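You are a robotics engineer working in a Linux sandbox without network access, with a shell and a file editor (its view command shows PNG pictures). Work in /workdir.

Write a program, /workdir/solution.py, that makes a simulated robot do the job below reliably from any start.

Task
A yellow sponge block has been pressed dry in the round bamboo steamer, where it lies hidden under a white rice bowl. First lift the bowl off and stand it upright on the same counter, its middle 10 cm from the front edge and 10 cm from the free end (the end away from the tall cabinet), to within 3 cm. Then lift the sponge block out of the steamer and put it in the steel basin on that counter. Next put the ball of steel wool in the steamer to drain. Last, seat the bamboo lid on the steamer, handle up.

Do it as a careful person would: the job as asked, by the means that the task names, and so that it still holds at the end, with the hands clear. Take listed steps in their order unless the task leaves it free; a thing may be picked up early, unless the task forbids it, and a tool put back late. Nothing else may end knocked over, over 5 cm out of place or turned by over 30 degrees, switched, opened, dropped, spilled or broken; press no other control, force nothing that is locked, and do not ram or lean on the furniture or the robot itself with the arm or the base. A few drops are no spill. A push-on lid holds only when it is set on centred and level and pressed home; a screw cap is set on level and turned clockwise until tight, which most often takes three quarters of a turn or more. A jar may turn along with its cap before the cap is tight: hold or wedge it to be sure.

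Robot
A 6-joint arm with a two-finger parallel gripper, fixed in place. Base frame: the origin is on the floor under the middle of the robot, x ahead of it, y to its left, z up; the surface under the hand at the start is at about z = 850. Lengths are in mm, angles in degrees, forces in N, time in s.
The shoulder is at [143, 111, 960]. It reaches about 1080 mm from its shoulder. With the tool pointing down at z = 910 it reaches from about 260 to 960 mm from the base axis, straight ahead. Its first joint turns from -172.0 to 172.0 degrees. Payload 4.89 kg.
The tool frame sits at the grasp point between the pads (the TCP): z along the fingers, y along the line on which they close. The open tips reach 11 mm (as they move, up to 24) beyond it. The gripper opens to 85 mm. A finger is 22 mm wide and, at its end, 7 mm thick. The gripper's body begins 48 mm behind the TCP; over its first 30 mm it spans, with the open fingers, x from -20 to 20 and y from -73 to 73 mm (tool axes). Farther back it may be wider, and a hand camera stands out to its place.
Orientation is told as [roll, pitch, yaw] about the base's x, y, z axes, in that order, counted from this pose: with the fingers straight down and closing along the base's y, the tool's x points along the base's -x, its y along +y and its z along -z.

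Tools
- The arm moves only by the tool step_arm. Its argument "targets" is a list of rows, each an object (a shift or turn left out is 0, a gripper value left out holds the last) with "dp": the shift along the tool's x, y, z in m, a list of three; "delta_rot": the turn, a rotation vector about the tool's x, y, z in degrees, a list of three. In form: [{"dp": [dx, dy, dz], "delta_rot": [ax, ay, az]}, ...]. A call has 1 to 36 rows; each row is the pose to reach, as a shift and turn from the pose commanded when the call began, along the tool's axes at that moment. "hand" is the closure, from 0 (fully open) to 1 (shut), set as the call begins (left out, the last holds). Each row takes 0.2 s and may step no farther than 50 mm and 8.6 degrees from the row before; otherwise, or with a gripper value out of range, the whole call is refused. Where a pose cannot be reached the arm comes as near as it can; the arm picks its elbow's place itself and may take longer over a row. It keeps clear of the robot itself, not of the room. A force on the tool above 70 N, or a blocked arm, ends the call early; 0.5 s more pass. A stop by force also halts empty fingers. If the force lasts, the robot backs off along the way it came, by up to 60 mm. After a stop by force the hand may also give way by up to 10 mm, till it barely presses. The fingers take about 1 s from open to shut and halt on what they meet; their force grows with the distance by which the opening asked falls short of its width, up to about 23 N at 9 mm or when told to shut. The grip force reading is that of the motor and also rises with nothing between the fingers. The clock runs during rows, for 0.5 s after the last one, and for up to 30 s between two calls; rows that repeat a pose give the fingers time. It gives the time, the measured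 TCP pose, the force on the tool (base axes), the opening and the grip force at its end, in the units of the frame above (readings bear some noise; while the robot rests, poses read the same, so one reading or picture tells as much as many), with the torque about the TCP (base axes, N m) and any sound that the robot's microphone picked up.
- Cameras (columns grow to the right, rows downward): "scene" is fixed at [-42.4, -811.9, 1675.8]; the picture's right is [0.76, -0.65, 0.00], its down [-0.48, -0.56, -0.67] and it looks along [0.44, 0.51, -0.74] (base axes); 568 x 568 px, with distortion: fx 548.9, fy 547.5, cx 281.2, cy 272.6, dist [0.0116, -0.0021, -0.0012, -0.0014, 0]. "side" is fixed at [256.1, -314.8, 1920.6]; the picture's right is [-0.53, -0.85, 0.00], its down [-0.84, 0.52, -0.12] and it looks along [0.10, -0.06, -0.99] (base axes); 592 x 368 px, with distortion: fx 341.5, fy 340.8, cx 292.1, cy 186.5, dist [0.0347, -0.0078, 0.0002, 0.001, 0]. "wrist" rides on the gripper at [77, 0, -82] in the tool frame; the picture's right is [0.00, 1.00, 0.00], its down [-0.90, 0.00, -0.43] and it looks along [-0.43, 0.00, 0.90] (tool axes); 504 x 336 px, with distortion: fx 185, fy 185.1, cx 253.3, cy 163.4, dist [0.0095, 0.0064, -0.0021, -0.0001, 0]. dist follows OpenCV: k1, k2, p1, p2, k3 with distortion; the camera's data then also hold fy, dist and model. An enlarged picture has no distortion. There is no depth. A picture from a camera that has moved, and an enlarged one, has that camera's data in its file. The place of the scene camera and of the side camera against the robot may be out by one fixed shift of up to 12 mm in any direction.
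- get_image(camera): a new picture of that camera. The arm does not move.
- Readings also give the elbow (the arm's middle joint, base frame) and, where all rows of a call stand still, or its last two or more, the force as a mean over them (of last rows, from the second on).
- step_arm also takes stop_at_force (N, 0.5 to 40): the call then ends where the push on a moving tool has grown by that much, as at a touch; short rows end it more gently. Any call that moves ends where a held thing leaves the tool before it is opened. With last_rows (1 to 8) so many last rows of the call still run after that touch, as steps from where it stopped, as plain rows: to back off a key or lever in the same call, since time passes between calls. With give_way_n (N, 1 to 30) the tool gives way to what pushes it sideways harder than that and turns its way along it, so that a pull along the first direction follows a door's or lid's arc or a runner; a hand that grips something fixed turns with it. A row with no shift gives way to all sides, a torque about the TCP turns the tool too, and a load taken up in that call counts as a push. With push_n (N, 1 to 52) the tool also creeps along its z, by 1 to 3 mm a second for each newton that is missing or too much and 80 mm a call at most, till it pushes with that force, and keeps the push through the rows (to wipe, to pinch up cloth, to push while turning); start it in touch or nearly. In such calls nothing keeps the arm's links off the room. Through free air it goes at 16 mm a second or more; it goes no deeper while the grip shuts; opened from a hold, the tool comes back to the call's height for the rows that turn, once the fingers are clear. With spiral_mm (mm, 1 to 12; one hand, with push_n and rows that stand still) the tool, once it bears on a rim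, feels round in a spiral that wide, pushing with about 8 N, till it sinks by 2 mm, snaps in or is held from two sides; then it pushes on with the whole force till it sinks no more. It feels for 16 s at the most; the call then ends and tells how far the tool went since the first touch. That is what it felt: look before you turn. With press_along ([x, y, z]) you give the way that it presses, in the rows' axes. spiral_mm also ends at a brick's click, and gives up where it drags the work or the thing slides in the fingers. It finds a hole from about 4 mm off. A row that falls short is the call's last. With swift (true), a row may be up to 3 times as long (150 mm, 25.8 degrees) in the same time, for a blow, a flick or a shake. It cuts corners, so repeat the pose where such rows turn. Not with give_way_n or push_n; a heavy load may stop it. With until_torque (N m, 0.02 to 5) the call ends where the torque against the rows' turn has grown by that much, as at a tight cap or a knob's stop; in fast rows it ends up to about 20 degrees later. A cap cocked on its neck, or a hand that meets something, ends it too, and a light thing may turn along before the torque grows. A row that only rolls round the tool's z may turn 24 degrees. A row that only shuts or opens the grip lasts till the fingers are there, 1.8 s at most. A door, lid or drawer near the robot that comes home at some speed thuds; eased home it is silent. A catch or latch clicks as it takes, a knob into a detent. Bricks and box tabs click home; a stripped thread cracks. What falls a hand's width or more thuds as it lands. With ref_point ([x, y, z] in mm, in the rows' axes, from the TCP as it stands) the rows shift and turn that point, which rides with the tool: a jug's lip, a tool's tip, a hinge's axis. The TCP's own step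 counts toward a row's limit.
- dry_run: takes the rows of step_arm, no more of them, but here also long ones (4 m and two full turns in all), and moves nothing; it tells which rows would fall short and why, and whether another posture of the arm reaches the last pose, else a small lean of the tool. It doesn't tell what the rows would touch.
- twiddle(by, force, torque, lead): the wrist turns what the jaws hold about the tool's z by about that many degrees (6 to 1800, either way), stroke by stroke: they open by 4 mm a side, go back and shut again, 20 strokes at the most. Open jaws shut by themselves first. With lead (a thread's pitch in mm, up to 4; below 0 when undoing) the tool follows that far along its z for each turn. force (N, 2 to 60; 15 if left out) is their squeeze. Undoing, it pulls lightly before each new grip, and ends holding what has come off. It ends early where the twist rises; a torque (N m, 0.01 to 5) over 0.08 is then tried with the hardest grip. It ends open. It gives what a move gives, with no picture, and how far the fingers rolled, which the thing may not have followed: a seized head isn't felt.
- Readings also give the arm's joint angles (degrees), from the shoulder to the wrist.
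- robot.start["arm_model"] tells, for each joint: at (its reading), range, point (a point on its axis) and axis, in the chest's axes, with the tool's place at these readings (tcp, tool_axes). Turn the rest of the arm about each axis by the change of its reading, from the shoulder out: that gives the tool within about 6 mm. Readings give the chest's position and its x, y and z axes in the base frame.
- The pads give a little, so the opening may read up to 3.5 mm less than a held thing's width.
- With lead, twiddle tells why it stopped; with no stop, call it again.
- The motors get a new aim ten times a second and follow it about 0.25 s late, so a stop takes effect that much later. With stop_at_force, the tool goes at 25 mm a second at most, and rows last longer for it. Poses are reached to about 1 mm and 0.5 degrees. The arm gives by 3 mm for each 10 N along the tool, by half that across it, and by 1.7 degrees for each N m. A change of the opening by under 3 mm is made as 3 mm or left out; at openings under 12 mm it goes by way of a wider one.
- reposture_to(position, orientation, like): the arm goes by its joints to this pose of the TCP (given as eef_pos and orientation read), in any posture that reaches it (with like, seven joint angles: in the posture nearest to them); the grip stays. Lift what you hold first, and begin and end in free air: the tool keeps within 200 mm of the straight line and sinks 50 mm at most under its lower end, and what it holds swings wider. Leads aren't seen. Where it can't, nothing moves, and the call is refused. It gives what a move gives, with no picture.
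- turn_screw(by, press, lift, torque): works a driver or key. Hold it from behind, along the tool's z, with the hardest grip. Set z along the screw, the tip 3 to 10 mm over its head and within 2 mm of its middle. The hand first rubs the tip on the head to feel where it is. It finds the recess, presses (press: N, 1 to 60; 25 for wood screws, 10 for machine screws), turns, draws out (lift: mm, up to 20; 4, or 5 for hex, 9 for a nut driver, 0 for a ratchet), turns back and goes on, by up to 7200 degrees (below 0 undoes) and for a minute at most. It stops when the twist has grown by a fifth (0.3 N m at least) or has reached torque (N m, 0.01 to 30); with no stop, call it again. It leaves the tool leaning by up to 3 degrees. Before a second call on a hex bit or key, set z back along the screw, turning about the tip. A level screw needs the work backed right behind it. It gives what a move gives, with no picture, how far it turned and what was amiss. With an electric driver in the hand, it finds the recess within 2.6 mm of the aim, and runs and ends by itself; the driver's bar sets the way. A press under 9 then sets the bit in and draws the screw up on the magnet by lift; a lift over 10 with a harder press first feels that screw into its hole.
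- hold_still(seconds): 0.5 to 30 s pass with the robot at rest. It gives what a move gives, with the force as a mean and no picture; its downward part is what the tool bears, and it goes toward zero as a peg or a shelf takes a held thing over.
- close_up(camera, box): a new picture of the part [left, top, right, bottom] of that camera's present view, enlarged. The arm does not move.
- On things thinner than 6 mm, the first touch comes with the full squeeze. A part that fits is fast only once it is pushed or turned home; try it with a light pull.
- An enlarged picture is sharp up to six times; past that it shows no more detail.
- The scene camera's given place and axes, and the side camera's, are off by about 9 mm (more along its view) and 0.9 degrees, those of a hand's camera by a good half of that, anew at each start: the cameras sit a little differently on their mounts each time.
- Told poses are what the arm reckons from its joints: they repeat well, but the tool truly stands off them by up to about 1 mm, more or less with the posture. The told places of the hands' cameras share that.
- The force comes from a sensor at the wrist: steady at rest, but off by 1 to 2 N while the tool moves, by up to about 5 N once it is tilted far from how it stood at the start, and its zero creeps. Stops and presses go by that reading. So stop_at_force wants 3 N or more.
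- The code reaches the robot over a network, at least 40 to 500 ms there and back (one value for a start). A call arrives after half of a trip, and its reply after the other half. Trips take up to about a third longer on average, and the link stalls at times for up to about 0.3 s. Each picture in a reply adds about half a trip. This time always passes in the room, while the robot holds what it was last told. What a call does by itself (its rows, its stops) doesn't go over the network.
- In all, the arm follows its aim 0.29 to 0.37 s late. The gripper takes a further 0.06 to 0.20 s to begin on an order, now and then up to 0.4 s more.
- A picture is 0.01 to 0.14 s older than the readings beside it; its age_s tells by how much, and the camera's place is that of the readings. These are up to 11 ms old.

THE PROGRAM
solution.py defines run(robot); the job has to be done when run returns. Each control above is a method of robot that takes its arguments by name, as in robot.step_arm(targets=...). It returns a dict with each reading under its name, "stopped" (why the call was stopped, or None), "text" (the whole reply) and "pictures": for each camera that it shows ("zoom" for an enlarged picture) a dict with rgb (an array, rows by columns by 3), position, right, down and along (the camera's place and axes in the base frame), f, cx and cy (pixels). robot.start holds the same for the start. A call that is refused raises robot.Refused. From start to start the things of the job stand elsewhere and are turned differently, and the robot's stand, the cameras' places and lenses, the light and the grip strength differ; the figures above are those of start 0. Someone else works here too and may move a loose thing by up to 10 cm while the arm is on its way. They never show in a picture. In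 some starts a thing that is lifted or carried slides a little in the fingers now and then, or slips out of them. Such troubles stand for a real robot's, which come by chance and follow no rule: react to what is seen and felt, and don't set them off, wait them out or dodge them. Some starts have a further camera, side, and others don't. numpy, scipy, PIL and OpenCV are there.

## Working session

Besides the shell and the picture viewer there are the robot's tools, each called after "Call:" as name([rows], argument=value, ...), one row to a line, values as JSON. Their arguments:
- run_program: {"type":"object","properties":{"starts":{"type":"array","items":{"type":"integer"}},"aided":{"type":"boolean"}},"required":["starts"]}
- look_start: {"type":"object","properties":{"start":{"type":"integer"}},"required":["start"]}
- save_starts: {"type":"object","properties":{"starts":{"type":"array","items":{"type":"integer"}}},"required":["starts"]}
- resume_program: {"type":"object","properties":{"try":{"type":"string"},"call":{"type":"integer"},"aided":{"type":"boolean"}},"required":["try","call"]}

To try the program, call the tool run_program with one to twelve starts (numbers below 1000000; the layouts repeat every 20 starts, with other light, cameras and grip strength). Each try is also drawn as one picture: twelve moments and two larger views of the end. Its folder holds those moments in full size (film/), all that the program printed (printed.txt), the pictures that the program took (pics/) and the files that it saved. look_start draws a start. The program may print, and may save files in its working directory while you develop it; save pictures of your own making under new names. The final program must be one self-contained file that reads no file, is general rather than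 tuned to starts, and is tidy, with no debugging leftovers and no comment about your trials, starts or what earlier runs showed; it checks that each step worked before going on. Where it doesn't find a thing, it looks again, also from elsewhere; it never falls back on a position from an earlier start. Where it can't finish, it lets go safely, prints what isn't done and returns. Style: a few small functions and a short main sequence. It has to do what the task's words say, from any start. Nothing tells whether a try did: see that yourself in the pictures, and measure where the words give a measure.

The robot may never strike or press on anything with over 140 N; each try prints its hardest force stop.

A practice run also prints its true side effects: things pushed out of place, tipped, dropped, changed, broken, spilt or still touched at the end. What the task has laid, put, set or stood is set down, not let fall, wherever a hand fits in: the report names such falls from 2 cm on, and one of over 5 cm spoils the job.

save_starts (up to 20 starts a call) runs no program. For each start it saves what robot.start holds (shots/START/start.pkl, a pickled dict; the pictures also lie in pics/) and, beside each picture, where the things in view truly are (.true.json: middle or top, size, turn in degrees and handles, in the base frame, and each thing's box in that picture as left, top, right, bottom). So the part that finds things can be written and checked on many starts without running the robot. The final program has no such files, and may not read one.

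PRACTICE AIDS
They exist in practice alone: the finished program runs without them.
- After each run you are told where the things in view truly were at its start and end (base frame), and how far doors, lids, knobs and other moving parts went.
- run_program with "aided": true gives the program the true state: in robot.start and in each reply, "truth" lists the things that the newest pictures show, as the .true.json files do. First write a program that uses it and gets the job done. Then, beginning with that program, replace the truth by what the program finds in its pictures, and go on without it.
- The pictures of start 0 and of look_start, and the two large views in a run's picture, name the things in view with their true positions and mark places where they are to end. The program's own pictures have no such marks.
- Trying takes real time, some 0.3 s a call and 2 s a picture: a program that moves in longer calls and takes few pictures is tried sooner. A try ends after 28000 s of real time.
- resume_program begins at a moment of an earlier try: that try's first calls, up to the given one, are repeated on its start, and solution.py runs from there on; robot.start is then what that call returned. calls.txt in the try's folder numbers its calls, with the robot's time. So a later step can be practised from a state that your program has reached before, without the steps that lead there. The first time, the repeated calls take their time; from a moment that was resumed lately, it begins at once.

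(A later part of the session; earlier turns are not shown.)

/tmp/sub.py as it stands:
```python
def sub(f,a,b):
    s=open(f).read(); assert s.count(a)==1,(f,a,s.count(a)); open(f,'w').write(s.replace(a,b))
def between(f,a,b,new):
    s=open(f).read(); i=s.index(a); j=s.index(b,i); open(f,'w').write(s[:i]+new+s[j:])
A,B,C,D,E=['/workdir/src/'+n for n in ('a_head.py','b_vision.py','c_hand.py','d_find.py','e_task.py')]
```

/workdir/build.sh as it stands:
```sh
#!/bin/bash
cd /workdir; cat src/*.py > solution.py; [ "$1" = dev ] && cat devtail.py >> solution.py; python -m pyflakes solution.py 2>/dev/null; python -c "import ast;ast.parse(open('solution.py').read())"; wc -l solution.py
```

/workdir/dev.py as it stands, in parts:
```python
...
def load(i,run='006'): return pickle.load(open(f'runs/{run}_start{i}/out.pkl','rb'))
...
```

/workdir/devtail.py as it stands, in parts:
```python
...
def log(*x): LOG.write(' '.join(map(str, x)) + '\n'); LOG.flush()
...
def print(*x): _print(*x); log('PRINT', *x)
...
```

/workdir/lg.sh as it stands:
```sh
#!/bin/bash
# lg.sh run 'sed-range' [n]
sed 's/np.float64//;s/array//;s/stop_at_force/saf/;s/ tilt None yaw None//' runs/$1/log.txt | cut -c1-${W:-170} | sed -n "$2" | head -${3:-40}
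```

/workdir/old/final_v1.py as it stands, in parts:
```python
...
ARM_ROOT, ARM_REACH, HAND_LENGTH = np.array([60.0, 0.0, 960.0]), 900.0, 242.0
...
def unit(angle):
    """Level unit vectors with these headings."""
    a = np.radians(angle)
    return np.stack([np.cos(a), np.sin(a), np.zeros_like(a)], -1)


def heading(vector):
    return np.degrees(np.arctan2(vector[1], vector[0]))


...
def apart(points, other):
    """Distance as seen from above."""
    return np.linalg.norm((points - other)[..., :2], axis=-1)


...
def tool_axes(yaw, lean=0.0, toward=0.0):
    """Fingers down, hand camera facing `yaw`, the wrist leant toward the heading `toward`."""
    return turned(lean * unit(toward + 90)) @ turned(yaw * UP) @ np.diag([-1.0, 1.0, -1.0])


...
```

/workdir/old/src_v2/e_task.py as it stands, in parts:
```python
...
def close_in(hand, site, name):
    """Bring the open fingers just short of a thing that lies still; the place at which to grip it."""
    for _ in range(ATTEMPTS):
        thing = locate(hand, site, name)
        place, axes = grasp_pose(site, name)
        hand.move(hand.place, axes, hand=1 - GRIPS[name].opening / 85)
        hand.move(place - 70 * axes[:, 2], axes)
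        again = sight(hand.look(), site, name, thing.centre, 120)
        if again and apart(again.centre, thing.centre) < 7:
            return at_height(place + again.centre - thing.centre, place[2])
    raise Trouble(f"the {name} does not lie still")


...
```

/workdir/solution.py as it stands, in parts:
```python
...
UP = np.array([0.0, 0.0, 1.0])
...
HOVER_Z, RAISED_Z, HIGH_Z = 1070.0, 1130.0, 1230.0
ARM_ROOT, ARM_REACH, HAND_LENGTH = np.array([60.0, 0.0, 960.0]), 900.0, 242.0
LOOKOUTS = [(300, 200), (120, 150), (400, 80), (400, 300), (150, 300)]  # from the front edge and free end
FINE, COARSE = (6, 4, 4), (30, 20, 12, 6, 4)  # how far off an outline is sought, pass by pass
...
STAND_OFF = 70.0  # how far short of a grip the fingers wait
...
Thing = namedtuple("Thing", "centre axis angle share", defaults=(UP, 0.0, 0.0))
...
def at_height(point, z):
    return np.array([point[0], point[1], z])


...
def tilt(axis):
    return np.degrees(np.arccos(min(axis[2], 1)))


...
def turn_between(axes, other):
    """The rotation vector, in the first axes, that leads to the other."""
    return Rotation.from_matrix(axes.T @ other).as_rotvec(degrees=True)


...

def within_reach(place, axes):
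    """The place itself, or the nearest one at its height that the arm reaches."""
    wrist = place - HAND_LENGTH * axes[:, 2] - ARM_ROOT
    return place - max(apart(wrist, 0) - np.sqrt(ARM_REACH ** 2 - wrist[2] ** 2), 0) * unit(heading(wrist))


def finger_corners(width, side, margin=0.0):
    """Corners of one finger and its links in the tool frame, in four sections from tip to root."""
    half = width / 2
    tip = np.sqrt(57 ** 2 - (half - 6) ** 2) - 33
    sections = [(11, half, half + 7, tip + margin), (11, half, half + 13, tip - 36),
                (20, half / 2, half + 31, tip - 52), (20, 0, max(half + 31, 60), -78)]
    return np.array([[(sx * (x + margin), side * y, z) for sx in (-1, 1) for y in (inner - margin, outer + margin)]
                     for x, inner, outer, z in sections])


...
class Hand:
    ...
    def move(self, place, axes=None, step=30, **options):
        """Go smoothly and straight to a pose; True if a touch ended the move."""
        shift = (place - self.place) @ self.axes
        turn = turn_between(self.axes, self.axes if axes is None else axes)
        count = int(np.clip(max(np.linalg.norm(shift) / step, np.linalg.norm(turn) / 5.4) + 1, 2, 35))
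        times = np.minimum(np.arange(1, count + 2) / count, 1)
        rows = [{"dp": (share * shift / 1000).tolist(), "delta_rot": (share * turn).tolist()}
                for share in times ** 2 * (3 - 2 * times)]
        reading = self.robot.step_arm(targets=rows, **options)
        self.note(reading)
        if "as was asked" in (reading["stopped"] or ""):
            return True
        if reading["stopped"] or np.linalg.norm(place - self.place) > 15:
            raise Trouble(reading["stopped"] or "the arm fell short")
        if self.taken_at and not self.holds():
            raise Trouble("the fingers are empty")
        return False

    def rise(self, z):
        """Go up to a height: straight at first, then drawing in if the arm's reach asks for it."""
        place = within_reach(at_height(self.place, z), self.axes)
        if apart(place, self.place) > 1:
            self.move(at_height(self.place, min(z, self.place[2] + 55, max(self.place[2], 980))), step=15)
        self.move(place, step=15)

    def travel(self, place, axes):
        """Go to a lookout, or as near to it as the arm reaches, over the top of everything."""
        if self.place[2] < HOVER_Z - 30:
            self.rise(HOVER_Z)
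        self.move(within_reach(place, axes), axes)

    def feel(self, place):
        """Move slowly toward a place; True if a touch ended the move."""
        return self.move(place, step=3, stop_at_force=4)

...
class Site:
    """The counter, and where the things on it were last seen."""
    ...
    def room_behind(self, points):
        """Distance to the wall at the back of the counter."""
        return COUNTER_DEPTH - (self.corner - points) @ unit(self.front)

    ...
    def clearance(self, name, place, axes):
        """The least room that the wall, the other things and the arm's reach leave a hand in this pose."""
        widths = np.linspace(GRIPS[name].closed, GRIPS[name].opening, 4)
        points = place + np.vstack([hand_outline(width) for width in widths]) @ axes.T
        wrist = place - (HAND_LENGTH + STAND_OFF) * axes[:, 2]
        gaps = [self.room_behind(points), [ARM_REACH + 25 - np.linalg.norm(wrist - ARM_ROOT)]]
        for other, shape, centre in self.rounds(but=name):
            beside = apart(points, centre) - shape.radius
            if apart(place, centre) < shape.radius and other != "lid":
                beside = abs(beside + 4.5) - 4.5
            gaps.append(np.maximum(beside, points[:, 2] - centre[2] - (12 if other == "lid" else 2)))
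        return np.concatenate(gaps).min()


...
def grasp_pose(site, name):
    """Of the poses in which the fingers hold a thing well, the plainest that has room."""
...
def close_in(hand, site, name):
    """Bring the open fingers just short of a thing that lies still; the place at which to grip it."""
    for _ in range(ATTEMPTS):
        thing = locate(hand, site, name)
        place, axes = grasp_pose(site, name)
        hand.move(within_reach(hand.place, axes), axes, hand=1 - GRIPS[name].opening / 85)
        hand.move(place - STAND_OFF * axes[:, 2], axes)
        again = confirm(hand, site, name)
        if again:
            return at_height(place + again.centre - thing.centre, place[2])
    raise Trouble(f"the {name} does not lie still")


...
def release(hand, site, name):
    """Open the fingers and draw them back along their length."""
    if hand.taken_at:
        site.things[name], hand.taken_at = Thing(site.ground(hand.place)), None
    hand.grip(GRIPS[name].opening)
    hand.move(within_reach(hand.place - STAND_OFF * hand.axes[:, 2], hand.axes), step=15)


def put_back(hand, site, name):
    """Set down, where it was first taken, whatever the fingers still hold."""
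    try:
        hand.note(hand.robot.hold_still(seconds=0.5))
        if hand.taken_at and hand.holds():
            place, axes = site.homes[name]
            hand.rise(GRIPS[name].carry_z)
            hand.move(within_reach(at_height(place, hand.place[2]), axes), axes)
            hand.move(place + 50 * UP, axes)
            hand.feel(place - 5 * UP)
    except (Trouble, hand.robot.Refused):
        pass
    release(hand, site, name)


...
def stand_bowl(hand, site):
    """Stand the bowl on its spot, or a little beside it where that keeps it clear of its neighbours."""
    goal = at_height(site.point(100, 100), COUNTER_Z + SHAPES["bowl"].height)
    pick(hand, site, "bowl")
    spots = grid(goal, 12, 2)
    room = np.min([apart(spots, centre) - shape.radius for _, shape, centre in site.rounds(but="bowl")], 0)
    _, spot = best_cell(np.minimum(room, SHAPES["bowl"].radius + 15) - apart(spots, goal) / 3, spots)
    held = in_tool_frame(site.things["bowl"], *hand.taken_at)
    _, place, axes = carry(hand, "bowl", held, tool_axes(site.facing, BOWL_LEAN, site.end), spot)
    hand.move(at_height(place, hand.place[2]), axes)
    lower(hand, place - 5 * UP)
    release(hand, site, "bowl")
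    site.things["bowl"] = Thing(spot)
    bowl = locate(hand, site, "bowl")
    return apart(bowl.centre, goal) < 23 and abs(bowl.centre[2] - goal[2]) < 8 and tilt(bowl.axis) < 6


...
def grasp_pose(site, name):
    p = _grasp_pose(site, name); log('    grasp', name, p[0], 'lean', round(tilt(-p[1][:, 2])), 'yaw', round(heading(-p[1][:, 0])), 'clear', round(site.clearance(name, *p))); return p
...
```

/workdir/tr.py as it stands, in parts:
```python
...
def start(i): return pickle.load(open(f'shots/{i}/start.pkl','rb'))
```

```bash
cd /workdir && W=200 ./lg.sh 019_start114 '100,150p' 60; python - <<'E'
import pickle,glob
p=sorted(glob.glob('/workdir/shots/*/start.pkl'))[0]
s=pickle.load(open(p,'rb'))
print(s['arm_model'])
E
```

```text
76 PIC 24 wrist lay_in/locate
    sight steamer 130 [ 450.8 -380.2  919. ] t0.0 a0 s0.99 err [-0.2 -0.2] true [451.0, -380.0, 886.0] tilt 0 yaw 135.0
77 t169 step 3  [450.3, -380.2, 1069.5] [-0.3, 0.0, -44.2] F [0.5, 0.4, 0.4] [-0.05, 0.06, 0.0] w 84.7 0.0 j7 -14.1  
78 PIC 25 wrist seat_lid/locate
    sight steamer 130 [ 450.9 -380.2  919. ] t0.0 a0 s1.00 err [-0.1 -0.2] true [451.0, -380.0, 886.0] tilt 0 yaw 135.0
79 t172 step 12  [651.8, -538.2, 1131.5] [0.0, -0.2, -99.8] F [0.1, 0.5, 1.1] [-0.07, 0.01, 0.0] w 84.7 0.0 j7 47.9  
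80 PIC 26 wrist seat_lid/pick/close_in/locate
81 t178 step 24  [652.6, -537.8, 1129.6] [0.1, -0.2, 20.4] F [-0.6, -0.4, 0.9] [0.05, -0.11, 0.02] w 84.7 0.1 j7 -72.4  
82 PIC 27 wrist seat_lid/pick/close_in/locate
    sight lid 130 [ 713.7 -599.4  880. ] t2.4 a42 s0.80 err [0.7 0.6] true [713.0, -600.0, 876.0] tilt 0 yaw 43.0
    grasp lid [ 715.2 -599.8  915.9] lean 23 yaw 41 clear -2
83 t181 step 7 {'hand': 0.55} [652.5, -538.7, 1130.0] [1.9, -22.7, 40.8] F [-0.4, -0.2, 0.3] [-0.01, -0.02, 0.0] w 37.7 0.1 j7 -101.0  
84 t183 step 7  [689.3, -606.3, 999.9] [1.9, -22.7, 41.3] F [-0.4, 0.7, 0.1] [-0.13, -0.02, -0.03] w 38.1 0.0 j7 -101.7  
PRINT Trouble with the lid: the arm fell short.
85 t184 hold 0 {'seconds': 0.5} [689.3, -606.2, 999.9] [1.9, -22.7, 41.3] F [-0.7, 0.5, 0.5] [-0.13, -0.05, -0.04] w 37.7 0.0 j7 -101.7  
86 t186 step 4 {'hand': 0.55} [689.3, -606.2, 999.9] [1.9, -22.7, 41.3] F [-1.2, 0.8, 0.6] [-0.17, -0.1, -0.07] w 37.7 0.0 j7 -101.7  
87 t188 step 7  [643.6, -591.6, 1064.3] [1.9, -22.7, 41.3] F [-0.6, 0.3, 0.3] [-0.06, -0.06, -0.04] w 38.1 0.0 j7 -104.1  
88 t192 step 18  [450.7, -380.3, 1070.1] [0.2, 0.1, -44.8] F [-0.4, 0.2, 0.8] [-0.03, -0.08, 0.02] w 37.7 0.0 j7 -13.7  
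89 PIC 28 wrist seat_lid/locate
    sight steamer 130 [ 450.8 -380.4  918.8] t0.0 a0 s0.82 err [-0.2 -0.4] true [451.0, -380.0, 886.0] tilt 0 yaw 135.0
90 t196 step 12  [651.5, -537.5, 1129.9] [0.0, 0.1, -99.5] F [-0.8, -0.2, 0.4] [0.0, -0.13, 0.01] w 38.1 0.1 j7 47.6  
91 PIC 29 wrist seat_lid/pick/close_in/locate
92 t202 step 24  [650.5, -539.8, 1130.3] [0.0, 0.1, 20.1] F [-0.2, 1.2, 0.7] [-0.19, -0.05, 0.02] w 38.1 0.0 j7 -72.2  
93 PIC 30 wrist seat_lid/pick/close_in/locate
    sight lid 130 [ 713.6 -600.   879.6] t3.2 a42 s0.72 err [0.6 0. ] true [713.0, -600.0, 876.0] tilt 0 yaw 43.0
    grasp lid [ 714.9 -601.5  915.6] lean 24 yaw 41 clear -8
94 t205 step 7 {'hand': 0.55} [650.3, -540.3, 1130.5] [3.1, -24.0, 41.2] F [-0.6, 0.4, 0.1] [-0.05, -0.05, -0.04] w 37.7 0.1 j7 -102.5  
95 t206 step 7  [680.5, -595.2, 1027.3] [3.0, -23.9, 40.7] F [-0.7, 1.2, 0.1] [-0.18, -0.06, -0.07] w 38.1 0.1 j7 -102.1  
PRINT Trouble with the lid: the arm fell short.
96 t208 hold 0 {'seconds': 0.5} [680.3, -595.0, 1027.0] [3.1, -23.9, 40.7] F [-0.4, 1.2, 0.6] [-0.19, -0.01, -0.06] w 37.7 0.0 j7 -102.2  
97 t209 step 4 {'hand': 0.55} [680.3, -595.0, 1027.1] [3.1, -23.9, 40.7] F [-0.6, 1.2, 0.6] [-0.2, -0.03, -0.06] w 37.7 0.1 j7 -102.2  
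98 t211 step 7  [633.4, -580.7, 1090.6] [3.1, -23.9, 40.7] F [-0.4, -0.2, 0.0] [0.01, -0.04, -0.03] w 37.7 0.0 j7 -104.6  
99 t216 step 18  [450.9, -380.0, 1070.5] [0.2, 0.1, -44.9] F [0.5, 0.3, 0.3] [-0.05, 0.06, 0.02] w 38.1 0.1 j7 -13.6  
100 PIC 31 wrist seat_lid/locate
    sight steamer 130 [ 450.8 -380.3  918.9] t0.0 a0 s0.82 err [-0.2 -0.3] true [451.0, -380.0, 886.0] tilt 0 yaw 135.0
101 t219 step 12  [651.0, -539.3, 1129.3] [0.1, 0.0, -99.4] F [0.1, 0.4, 1.3] [-0.09, 0.01, 0.0] w 38.1 0.1 j7 47.3  
102 PIC 32 wrist seat_lid/pick/close_in/locate
103 t225 step 24  [651.0, -539.3, 1130.2] [0.0, 0.0, 20.4] F [0.3, 0.1, -0.1] [-0.02, 0.04, 0.01] w 38.1 0.1 j7 -72.5  
104 PIC 33 wrist seat_lid/pick/close_in/locate
    sight lid 130 [ 713.6 -599.6  878.9] t1.5 a44 s0.74 err [0.6 0.4] true [713.0, -600.0, 876.0] tilt 0 yaw 43.0
    grasp lid [ 714.3 -600.1  914.9] lean 24 yaw 43 clear -3
105 t228 step 8 {'hand': 0.55} [651.1, -539.4, 1130.4] [1.7, -23.6, 43.0] F [-0.8, -0.3, 0.5] [0.0, -0.08, -0.01] w 38.1 0.2 j7 -103.7  
106 t230 step 7  [685.1, -604.6, 1008.3] [1.4, -23.7, 43.2] F [-0.6, -0.2, 0.7] [-0.04, -0.03, 0.0] w 37.7 0.1 j7 -104.1  
PRINT Trouble with the lid: the arm fell short.
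107 t231 hold 0 {'seconds': 0.5} [685.2, -604.6, 1008.8] [1.3, -23.7, 43.2] F [-0.4, 0.3, 0.3] [-0.09, -0.02, -0.02] w 37.7 0.1 j7 -104.1  
108 t233 step 4 {'hand': 0.55} [685.2, -604.6, 1008.7] [1.3, -23.7, 43.2] F [-0.4, 0.2, 0.6] [-0.09, -0.02, -0.01] w 37.7 0.1 j7 -104.1  
109 t235 step 7  [638.5, -589.8, 1072.8] [1.3, -23.7, 43.2] F [0.3, 0.8, 0.8] [-0.16, 0.07, -0.03] w 37.7 0.1 j7 -106.5  
110 t240 step 18  [451.3, -381.4, 1070.1] [0.2, 0.0, -44.3] F [-0.2, 0.4, 0.1] [-0.06, -0.05, 0.01] w 38.1 0.0 j7 -14.3  
111 PIC 34 wrist seat_lid/locate
    sight steamer 130 [ 450.7 -380.5  918.9] t0.0 a0 s0.82 err [-0.3 -0.5] true [451.0, -380.0, 886.0] tilt 0 yaw 135.0
112 t243 step 12  [649.5, -539.9, 1128.9] [-0.1, -0.3, -99.8] F [-0.6, 0.1, 0.8] [-0.02, -0.09, 0.02] w 38.1 0.1 j7 47.8  
{'at': [-36.73, -0.78, 0.0, 90.99, 90.26, 89.97, -36.79], 'range': [[-170.0, 170.0], [-95.0, 112.0], [0.0, 0.0], [2.0, 164.0], [-66.0, 273.0], [-170.0, 170.0], [-175.0, 175.0]], 'point': [[60.0, 0.0, 0.0], [142.5, 110.6, 0.0], [142.5, 110.6, 0.0], [59.5, 9.1, 425.0], [373.7, -225.3, 423.5], [449.7, -123.5, 423.5], [529.9, -183.3, 323.6]], 'axis': [[0.0, 0.0, 1.0], [0.598, 0.8015, 0.0], [0.0, 0.0, 0.0], [0.598, 0.8015, 0.0], [-0.598, -0.8015, 0.0], [-0.8015, 0.598, -0.0009], [0.0011, -0.0001, -1.0]], 'slides': [False, False, False, False, False, False, False], 'tcp': [530.1, -183.3, 181.6], 'tool_axes': [[-1.0, -0.0011, -0.0011], [-0.0011, 1.0, -0.0001], [0.0011, -0.0001, -1.0]]}
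```

```bash
cd /workdir && cat > /tmp/k.py <<'E'
import sys; sys.path.insert(0,'/workdir/old')
from final_v1 import *
import pickle,glob,re
for p in sorted(glob.glob('/workdir/shots/*/start.pkl'))[:3]:
    s=pickle.load(open(p,'rb')); m=s['arm_model']; P=np.array(m['point']); A=np.array(m['axis']); n=A[1]
    inpl=lambda v: v-(v@n)*n
    W=np.array(m['tcp'])-np.array(m['tool_axes'])[:,2]*242
    print(s['chest position'],P[0],'upper',np.linalg.norm(inpl(P[3]-P[1])),'fore',np.linalg.norm(inpl(P[4]-P[3])),'link',np.linalg.norm(inpl(W-P[4])),'aside',(W-P[0])@n, 'W-P5', W-P[5])
def spare(place,axes):
    wrist=place-242*axes[:,2]-ARM_ROOT
    hinge=unit(heading(wrist)+np.degrees(np.arccos(134/apart(wrist,0))))
    link=np.cross(axes[:,2],hinge)
    return 817-np.linalg.norm(wrist-134*hinge-100*link/np.linalg.norm(link))
def ax(o): return Rotation.from_euler('xyz',o,degrees=True).as_matrix()@tool_axes(0)
for p,o in [([689.3,-606.3,999.9],[1.9,-22.7,41.3]),([680.5,-595.2,1027.3],[3.0,-23.9,40.7]),([685.1,-604.6,1008.3],[1.4,-23.7,43.2]),([713,-600,916],[0,0,43]),([713,-600,986],[0,0,43]),([713,-600,916],[0,-12,43]),([713,-600,916],[0,12,43]),([713,-600,916],[0,-24,43]),([713,-600,916],[0,24,43])]:
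    print(p,o,round(spare(np.array(p,float),ax(o)),1))
best=[]
for f in glob.glob('/workdir/runs/01[5-9]*/log.txt'):
    for l in open(f):
        m=re.match(r'\d+ t\d+ step.*? (\[[^\]]*\]) (\[[^\]]*\]) F',l)
        if m: best.append((round(spare(np.array(eval(m[1])),ax(eval(m[2]))),1),f[14:25],l[:90].strip()))
best.sort()
for b in best[:25]: print(b)
E
python /tmp/k.py
```

```text
[0.0, -0.0, 960.1] [60.  0.  0.] upper 425.0399505277981 fore 392.0041448760491 link 100.43722361982913 aside 134.3834339 W-P5 [ 80.6662 -59.7758   0.1   ]
[-0.1, 0.3, 960.1] [60.  0.  0.] upper 424.9779973153985 fore 391.9611970384812 link 100.00736011315541 aside 134.02225203999993 W-P5 [ 53.6242 -84.3516  -0.1   ]
[0.1, 0.0, 959.9] [60.  0.  0.] upper 425.0081782695908 fore 392.01734654318307 link 99.66834994056056 aside 133.78940036000003 W-P5 [ 88.4306 -46.0516  -0.1   ]
[689.3, -606.3, 999.9] [1.9, -22.7, 41.3] 0.3
[680.5, -595.2, 1027.3] [3.0, -23.9, 40.7] 0.2
[685.1, -604.6, 1008.3] [1.4, -23.7, 43.2] 0.1
[713, -600, 916] [0, 0, 43] 15.5
[713, -600, 986] [0, 0, 43] -4.6
[713, -600, 916] [0, -12, 43] 18.5
[713, -600, 916] [0, 12, 43] 11.7
[713, -600, 916] [0, -24, 43] 20.4
[713, -600, 916] [0, 24, 43] 7.3
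(np.float64(0.1), '019_start11', '106 t230 step 7  [685.1, -604.6, 1008.3] [1.4, -23.7, 43.2] F [-0.6, -0.2, 0.7] [-0.04, -0')
(np.float64(0.1), '019_start11', "119 t257 step 4 {'hand': 0.55} [684.4, -604.5, 1007.6] [1.6, -24.6, 43.1] F [-1.3, 0.1, 0.")
(np.float64(0.1), '019_start11', '128 t278 step 7  [688.2, -608.7, 998.9] [1.9, -23.5, 41.1] F [-0.9, 0.3, -0.1] [-0.06, -0.')
(np.float64(0.1), '019_start11', "97 t209 step 4 {'hand': 0.55} [680.3, -595.0, 1027.1] [3.1, -23.9, 40.7] F [-0.6, 1.2, 0.6")
(np.float64(0.2), '019_start11', '117 t254 step 7  [684.5, -604.2, 1007.0] [1.7, -24.6, 43.0] F [-1.3, 0.4, 0.5] [-0.11, -0.')
(np.float64(0.2), '019_start11', '95 t206 step 7  [680.5, -595.2, 1027.3] [3.0, -23.9, 40.7] F [-0.7, 1.2, 0.1] [-0.18, -0.0')
(np.float64(0.3), '019_start11', "130 t281 step 4 {'hand': 0.55} [688.0, -608.5, 999.0] [1.9, -23.6, 41.1] F [-1.2, 0.4, 0.2")
(np.float64(0.3), '019_start11', '84 t183 step 7  [689.3, -606.3, 999.9] [1.9, -22.7, 41.3] F [-0.4, 0.7, 0.1] [-0.13, -0.02')
(np.float64(0.4), '019_start11', "108 t233 step 4 {'hand': 0.55} [685.2, -604.6, 1008.7] [1.3, -23.7, 43.2] F [-0.4, 0.2, 0.")
(np.float64(0.4), '019_start11', "86 t186 step 4 {'hand': 0.55} [689.3, -606.2, 999.9] [1.9, -22.7, 41.3] F [-1.2, 0.8, 0.6]")
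(np.float64(1.3), '017_start67', '69 t138 step 5  [481.4, -850.5, 930.2] [-0.1, -11.9, -45.0] F [-0.2, -0.8, -0.4] [0.1, -0.')
(np.float64(6.2), '016_start58', '57 t135 step 10  [407.1, -653.9, 1229.7] [-0.1, 0.2, -45.2] F [-0.2, 1.2, 0.8] [-0.14, -0.')
(np.float64(6.6), '016_start58', '85 t182 step 10  [406.4, -655.0, 1229.6] [-0.1, 0.0, -45.4] F [0.1, 0.8, 0.6] [-0.11, 0.01')
(np.float64(6.8), '016_start58', '98 t204 step 10  [406.8, -654.5, 1230.0] [0.0, -0.1, -45.4] F [-0.7, 0.7, 0.3] [-0.1, -0.0')
(np.float64(7.3), '016_start58', '111 t226 step 10  [408.6, -652.9, 1229.9] [0.0, -0.1, -45.3] F [-0.3, 0.3, 0.7] [-0.03, -0')
(np.float64(7.3), '016_start58', '72 t160 step 10  [407.2, -653.3, 1229.4] [0.1, 0.0, -45.1] F [-0.5, 1.0, 0.7] [-0.15, -0.0')
(np.float64(7.3), '017_start67', '60 t122 step 8  [382.6, -665.9, 1229.5] [0.0, 0.0, -45.0] F [-0.6, 0.1, -0.3] [-0.02, -0.1')
(np.float64(9.9), '019_start11', "94 t205 step 7 {'hand': 0.55} [650.3, -540.3, 1130.5] [3.1, -24.0, 41.2] F [-0.6, 0.4, 0.1")
(np.float64(10.4), '019_start11', "116 t252 step 8 {'hand': 0.55} [650.6, -540.0, 1130.7] [2.1, -24.5, 43.4] F [-1.2, 0.9, 0.")
(np.float64(10.4), '019_start11', '98 t211 step 7  [633.4, -580.7, 1090.6] [3.1, -23.9, 40.7] F [-0.4, -0.2, 0.0] [0.01, -0.0')
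(np.float64(11.5), '017_start67', '65 t128 step 7  [471.0, -840.0, 944.5] [-0.1, -11.9, -45.0] F [-0.1, -0.4, 0.0] [0.04, -0.')
(np.float64(11.7), '019_start11', '120 t259 step 7  [637.6, -590.4, 1071.2] [1.7, -24.5, 43.1] F [-0.6, 0.8, 0.2] [-0.14, -0.')
(np.float64(11.9), '017_start67', "67 t134 step 25 {'stop_at_force': 4} [481.5, -850.6, 876.2] [-0.1, -11.9, -45.0] F [-0.4,")
(np.float64(11.9), '017_start67', "68 t136 step 4 {'hand': 0.61} [481.5, -850.6, 876.6] [-0.1, -11.9, -44.9] F [-0.9, -0.1, 1")
(np.float64(12.7), '019_start11', '109 t235 step 7  [638.5, -589.8, 1072.8] [1.3, -23.7, 43.2] F [0.3, 0.8, 0.8] [-0.16, 0.07')
```

```bash
cd /workdir && for s in 115 118 123; do echo $s; ls runs/018_start$s/pics/*.png | xargs -n1 basename | tail -16 | tr '\n' ' '; echo; sed -n '78,125p' runs/018_start$s/calls.txt | awk '{printf "%s:%s ", $1, substr($4,1,4)}'; echo; done; python - <<'E'
import glob,cv2,numpy as np
rows=[]
for s,a in ((118,-14),(123,-13)):
    f=sorted(glob.glob(f'/workdir/runs/018_start{s}/pics/*wrist.png'))[a:a+8]
    ims=[cv2.resize(cv2.imread(x),(378,252)) for x in f]
    for im,x in zip(ims,f): cv2.putText(im,f'{s} '+x[-13:-10],(5,20),0,0.6,(0,255,255),2)
    rows+= [np.hstack(ims[:4]),np.hstack(ims[4:])]
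cv2.imwrite('/workdir/pics/a.png',np.vstack(rows))
E
```

```text
115
076_wrist.png 080_wrist.png 087_wrist.png 096_wrist.png 098_wrist.png 100_wrist.png 102_wrist.png 105_wrist.png 108_wrist.png 111_wrist.png 115_wrist.png 118_wrist.png 124_wrist.png 127_wrist.png 135_wrist.png 137_wrist.png 
78:get_ 79:step 80:get_ 81:step 82:get_ 83:step 84:step 85:get_ 86:step 87:get_ 88:step 89:step 90:step 91:get_ 92:step 93:get_ 94:step 95:step 96:step 97:step 98:step 99:get_ 100:step 101:get_ 102:step 103:step 104:step 105:step 106:step 107:step 108:get_ 109:step 110:get_ 
118
101_wrist.png 103_wrist.png 106_wrist.png 109_wrist.png 112_wrist.png 119_wrist.png 121_wrist.png 123_wrist.png 126_wrist.png 128_wrist.png 131_wrist.png 134_wrist.png 138_wrist.png 140_wrist.png 149_wrist.png 151_wrist.png 
78:step 79:get_ 80:step 81:get_ 82:step 83:get_ 84:step 85:step 86:get_ 87:step 88:get_ 89:hold 90:step 91:step 92:step 93:step 94:get_ 95:step 96:get_ 97:step 98:get_ 99:step 100:get_ 101:step 102:get_ 103:step 104:step 105:get_ 106:step 107:get_ 108:step 109:step 110:step 111:get_ 112:step 113:get_ 114:step 115:step 116:step 117:step 118:step 119:step 120:get_ 121:step 122:get_ 
123
100_wrist.png 102_wrist.png 105_wrist.png 108_wrist.png 111_wrist.png 118_wrist.png 120_wrist.png 122_wrist.png 125_wrist.png 127_wrist.png 130_wrist.png 133_wrist.png 137_wrist.png 139_wrist.png 148_wrist.png 150_wrist.png 
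78:get_ 79:step 80:get_ 81:step 82:get_ 83:step 84:step 85:get_ 86:step 87:get_ 88:hold 89:step 90:step 91:step 92:step 93:get_ 94:step 95:get_ 96:step 97:get_ 98:step 99:get_ 100:step 101:get_ 102:step 103:step 104:get_ 105:step 106:get_ 107:step 108:step 109:step 110:get_ 111:step 112:get_ 113:step 114:step 115:step 116:step 117:step 118:step 119:get_ 120:step 121:get_ 
```

View /workdir/pics/a.png

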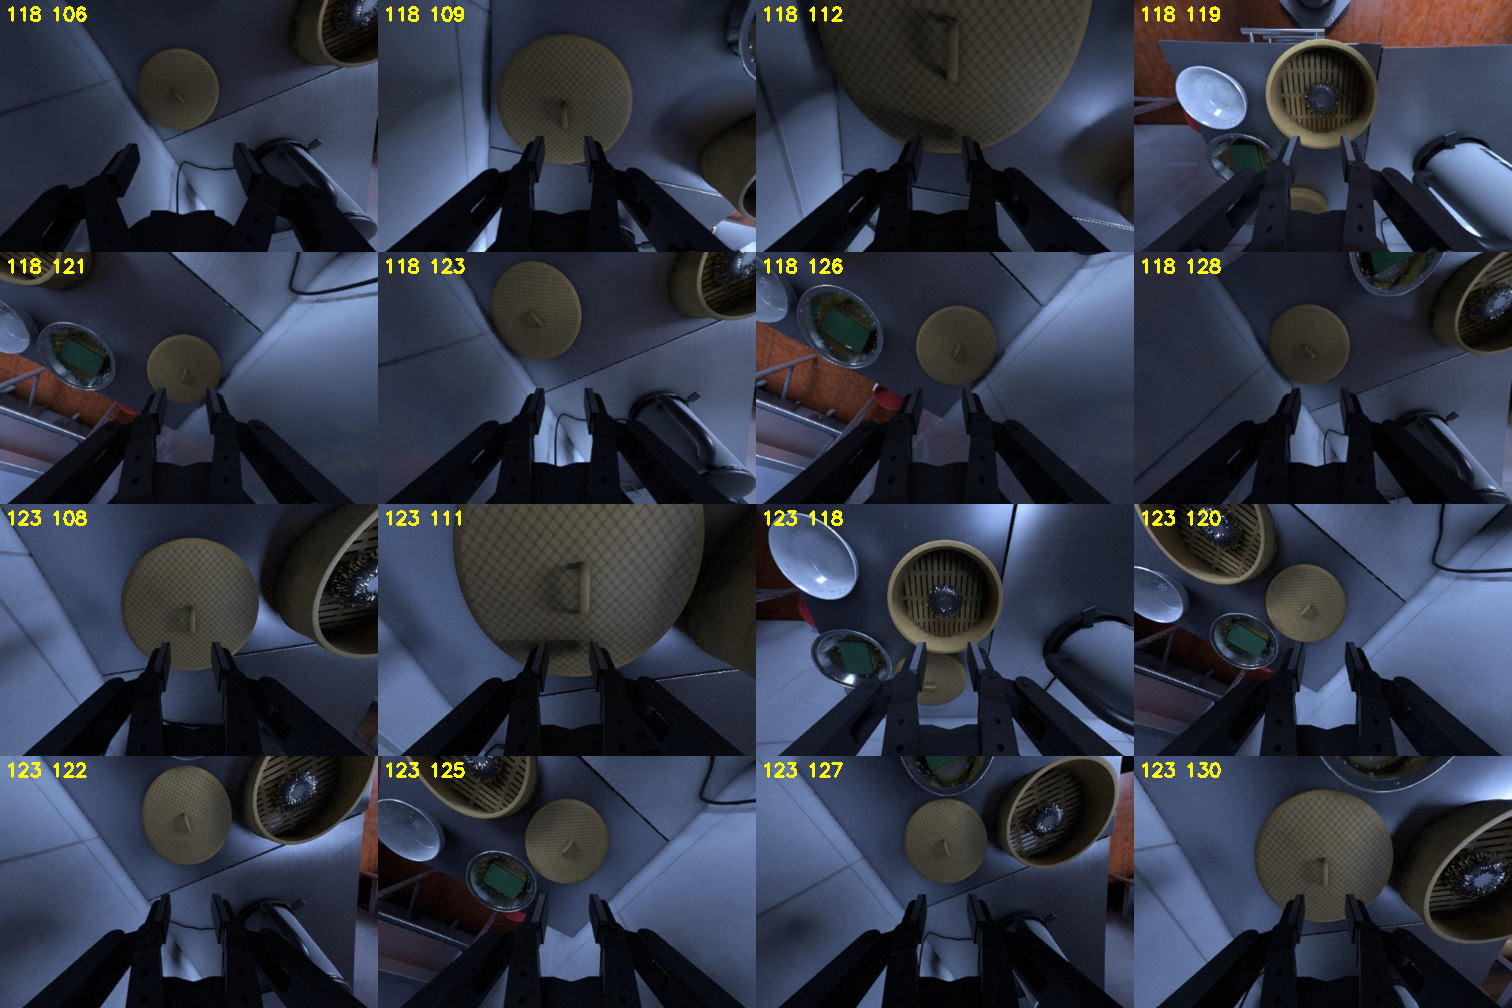

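```bash
cd /workdir && python - <<'E'
exec(open('/tmp/sub.py').read())
sub(A,'''ARM_ROOT, ARM_REACH, HAND_LENGTH = np.array([60.0, 0.0, 960.0]), 900.0, 242.0
''','''ARM_ROOT, ARM_LENGTH = np.array([60.0, 0.0, 960.0]), 817.0
WRIST_ASIDE, WRIST_LINK, HAND_LENGTH = 134.0, 100.0, 242.0  # the three links from the forearm to the TCP
''')
between(A,'def within_reach','def finger_corners','''def spare_reach(place, axes):
    """How much farther the arm could stretch with the tool in this pose."""
    wrist = place - HAND_LENGTH * axes[:, 2] - ARM_ROOT
    hinge = unit(heading(wrist) + np.degrees(np.arccos(min(WRIST_ASIDE / apart(wrist, 0), 1))))
    link = np.cross(axes[:, 2], hinge)
    return ARM_LENGTH - np.linalg.norm(wrist - WRIST_ASIDE * hinge - WRIST_LINK * link / np.linalg.norm(link))


def within_reach(place, axes):
    """The place itself, or the nearest one at its height that the arm reaches with some stretch to spare."""
    while spare_reach(place, axes) < 8:
        place = place - unit(heading(place - ARM_ROOT))
    return place


''')
sub(C,'''        """Go smoothly and straight to a pose; True if a touch ended the move."""
        shift = (place - self.place) @ self.axes
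        turn = turn_between(self.axes, self.axes if axes is None else axes)
''','''        """Go smoothly and straight to a pose, or as near as the arm reaches; True if a touch ended the move."""
        axes = self.axes if axes is None else axes
        place = within_reach(place, axes)
        shift, turn = (place - self.place) @ self.axes, turn_between(self.axes, axes)
''')
between(C,'    def rise','    def feel','''    def rise(self, z):
        """Go up to a height; where the arm has to draw in for it, clear the neighbours first."""
        spot = self.place
        if z > spot[2] + 55 and spare_reach(at_height(spot, z), self.axes) < 0:
            self.move(spot + 55 * UP, step=15)
        self.move(at_height(spot, z), step=15)

    def travel(self, place, axes):
        """Go to a lookout over the top of everything."""
        if self.place[2] < HOVER_Z - 30:
            self.rise(HOVER_Z)
        self.move(place, axes)

''')
sub(C,'''        wrist = place - (HAND_LENGTH + STAND_OFF) * axes[:, 2]
        gaps = [self.room_behind(points), [ARM_REACH + 25 - np.linalg.norm(wrist - ARM_ROOT)]]
''','''        gaps = [self.room_behind(points), [spare_reach(place, axes)]]
''')
sub(E,'hand.move(within_reach(hand.place, axes), axes, hand=','hand.move(hand.place, axes, hand=')
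sub(E,'hand.move(within_reach(hand.place - STAND_OFF * hand.axes[:, 2], hand.axes), step=15)','hand.move(hand.place - STAND_OFF * hand.axes[:, 2], step=15)')
sub(E,'hand.move(within_reach(at_height(place, hand.place[2]), axes), axes)','hand.move(at_height(place, hand.place[2]), axes)')
E
./build.sh; grep -n within_reach solution.py
cat > /tmp/g.py <<'E'
import sys; sys.path.insert(0,'/workdir')
from solution import *
import json,glob
# grasp poses for wool and lid in every layout, from the true places
for k in range(20):
    fs=glob.glob(f'/workdir/shots/{k}/pics/*.true.json')+glob.glob(f'/workdir/shots/{k}/*.true.json')
    T={}
    for f in fs:
        j=json.load(open(f)); j=j if isinstance(j,list) else j.get('things',j)
        for t in j: T[t['name']]=t
    if k==0: print(list(T), T['steamer lid'])
    top=T['top of the drawer unit']; c=np.array(top.get('top') or top.get('centre'),float)
    goal=c+[-222.7,60,0]
    site=Site(goal+100*unit(135.)+100*unit(225.),135.,225.)
    P=lambda n,z: at_height(np.array(T[n]['centre'],float),z)
    site.things=dict(steamer=Thing(P('bamboo steamer',919)),basin=Thing(P('steel basin',903)),bowl=Thing(at_height(goal,902)),lid=Thing(P('steamer lid',880),UP,T['steamer lid']['yaw']),wool=Thing(P('steel scourer',850)))
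    o=''
    for n in ('wool','lid'):
        p,a=grasp_pose(site,n); so=p-70*a[:,2]
        o+=f"  {n} {p[:2].round()} lean {tilt(-a[:,2]):.0f} yaw {heading(-a[:,0]):.0f} clear {site.clearance(n,p,a):.0f} spare {spare_reach(p,a):.0f} standoff-in {apart(within_reach(so,a),so):.0f}"
    print(k,o)
E
python /tmp/g.py
```

```text
826 solution.py
108:def within_reach(place, axes):
427:        place = within_reach(place, axes)
['white rice bowl', 'top of the drawer unit', 'sponge', 'steel basin', 'steel scourer', 'bamboo steamer', 'steamer lid', 'kettle lid', 'kettle switch', 'kettle', 'kettle base', 'kettle base plug', 'kettle base cord'] {'name': 'steamer lid', 'centre': [612.0, -456.0, 876.0], 'size': [200.0, 200.0, 51.0], 'yaw': 13.0, 'tilt': 0, 'foot_top_z': [850.0, 901.0], 'handles': [[612.0, -456.0, 900.0]], 'box': [357, 247, 463, 332]}
0   wool [ 495. -723.] lean 12 yaw -45 clear 12 spare 119 standoff-in 0  lid [ 612. -456.] lean 0 yaw 13 clear 88 spare 182 standoff-in 0
1   wool [ 427. -728.] lean 0 yaw -45 clear 36 spare 95 standoff-in 0  lid [ 593. -577.] lean 0 yaw -53 clear 73 spare 115 standoff-in 0
2   wool [ 424. -739.] lean 0 yaw -45 clear 36 spare 87 standoff-in 0  lid [ 607. -566.] lean 0 yaw -45 clear 75 spare 113 standoff-in 0
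3   wool [ 469. -738.] lean 0 yaw -45 clear 36 spare 67 standoff-in 0  lid [ 560. -542.] lean 0 yaw 36 clear 76 spare 161 standoff-in 0
4   wool [ 554. -745.] lean 24 yaw -75 clear 10 spare 112 standoff-in 0  lid [ 617. -521.] lean 0 yaw 50 clear 76 spare 137 standoff-in 0
5   wool [ 520. -704.] lean 24 yaw -75 clear 14 spare 165 standoff-in 0  lid [ 596. -499.] lean 0 yaw -42 clear 74 spare 166 standoff-in 0
6   wool [ 566. -714.] lean 12 yaw -75 clear 7 spare 86 standoff-in 0  lid [ 652. -581.] lean 0 yaw -45 clear 34 spare 72 standoff-in 0
7   wool [ 482. -851.] lean 12 yaw -45 clear 12 spare 12 standoff-in 0  lid [ 650. -595.] lean 0 yaw -45 clear 63 spare 63 standoff-in 0
8   wool [ 598. -733.] lean 24 yaw -45 clear 2 spare 101 standoff-in 0  lid [ 606. -476.] lean 0 yaw -48 clear 60 spare 174 standoff-in 0
9   wool [ 437. -704.] lean 0 yaw -45 clear 29 spare 112 standoff-in 0  lid [ 573. -554.] lean 0 yaw -57 clear 52 spare 144 standoff-in 0
10   wool [ 543. -640.] lean 0 yaw -45 clear 19 spare 109 standoff-in 0  lid [ 680. -477.] lean 0 yaw 47 clear 41 spare 118 standoff-in 0
11   wool [ 414. -791.] lean 12 yaw -45 clear 21 spare 94 standoff-in 0  lid [ 581. -523.] lean 0 yaw -45 clear 75 spare 160 standoff-in 0
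12   wool [ 516. -689.] lean 0 yaw -45 clear 18 spare 84 standoff-in 0  lid [ 663. -576.] lean 0 yaw -59 clear 23 spare 67 standoff-in 0
13   wool [ 471. -753.] lean 0 yaw -45 clear 36 spare 53 standoff-in 0  lid [ 646. -528.] lean 0 yaw -45 clear 75 spare 111 standoff-in 0
14   wool [ 606. -784.] lean 24 yaw -45 clear 10 spare 55 standoff-in 0  lid [ 713. -600.] lean 0 yaw 43 clear 16 spare 16 standoff-in 14
15   wool [ 495. -735.] lean 0 yaw -45 clear 36 spare 57 standoff-in 0  lid [ 667. -472.] lean 0 yaw -52 clear 93 spare 131 standoff-in 0
16   wool [ 576. -764.] lean 12 yaw -45 clear 14 spare 41 standoff-in 0  lid [ 685. -614.] lean 0 yaw -45 clear 26 spare 26 standoff-in 3
17   wool [ 541. -749.] lean 12 yaw -45 clear 11 spare 73 standoff-in 0  lid [ 635. -564.] lean 0 yaw -45 clear 58 spare 95 standoff-in 0
18   wool [ 476. -775.] lean 0 yaw -45 clear 21 spare 32 standoff-in 0  lid [ 638. -570.] lean 0 yaw 62 clear 53 spare 89 standoff-in 0
19   wool [ 689. -709.] lean 24 yaw -45 clear 3 spare 63 standoff-in 0  lid [ 553. -537.] lean 0 yaw -54 clear 60 spare 169 standoff-in 0
```

```bash
cd /workdir && ./build.sh dev
```

```text
874 solution.py
```

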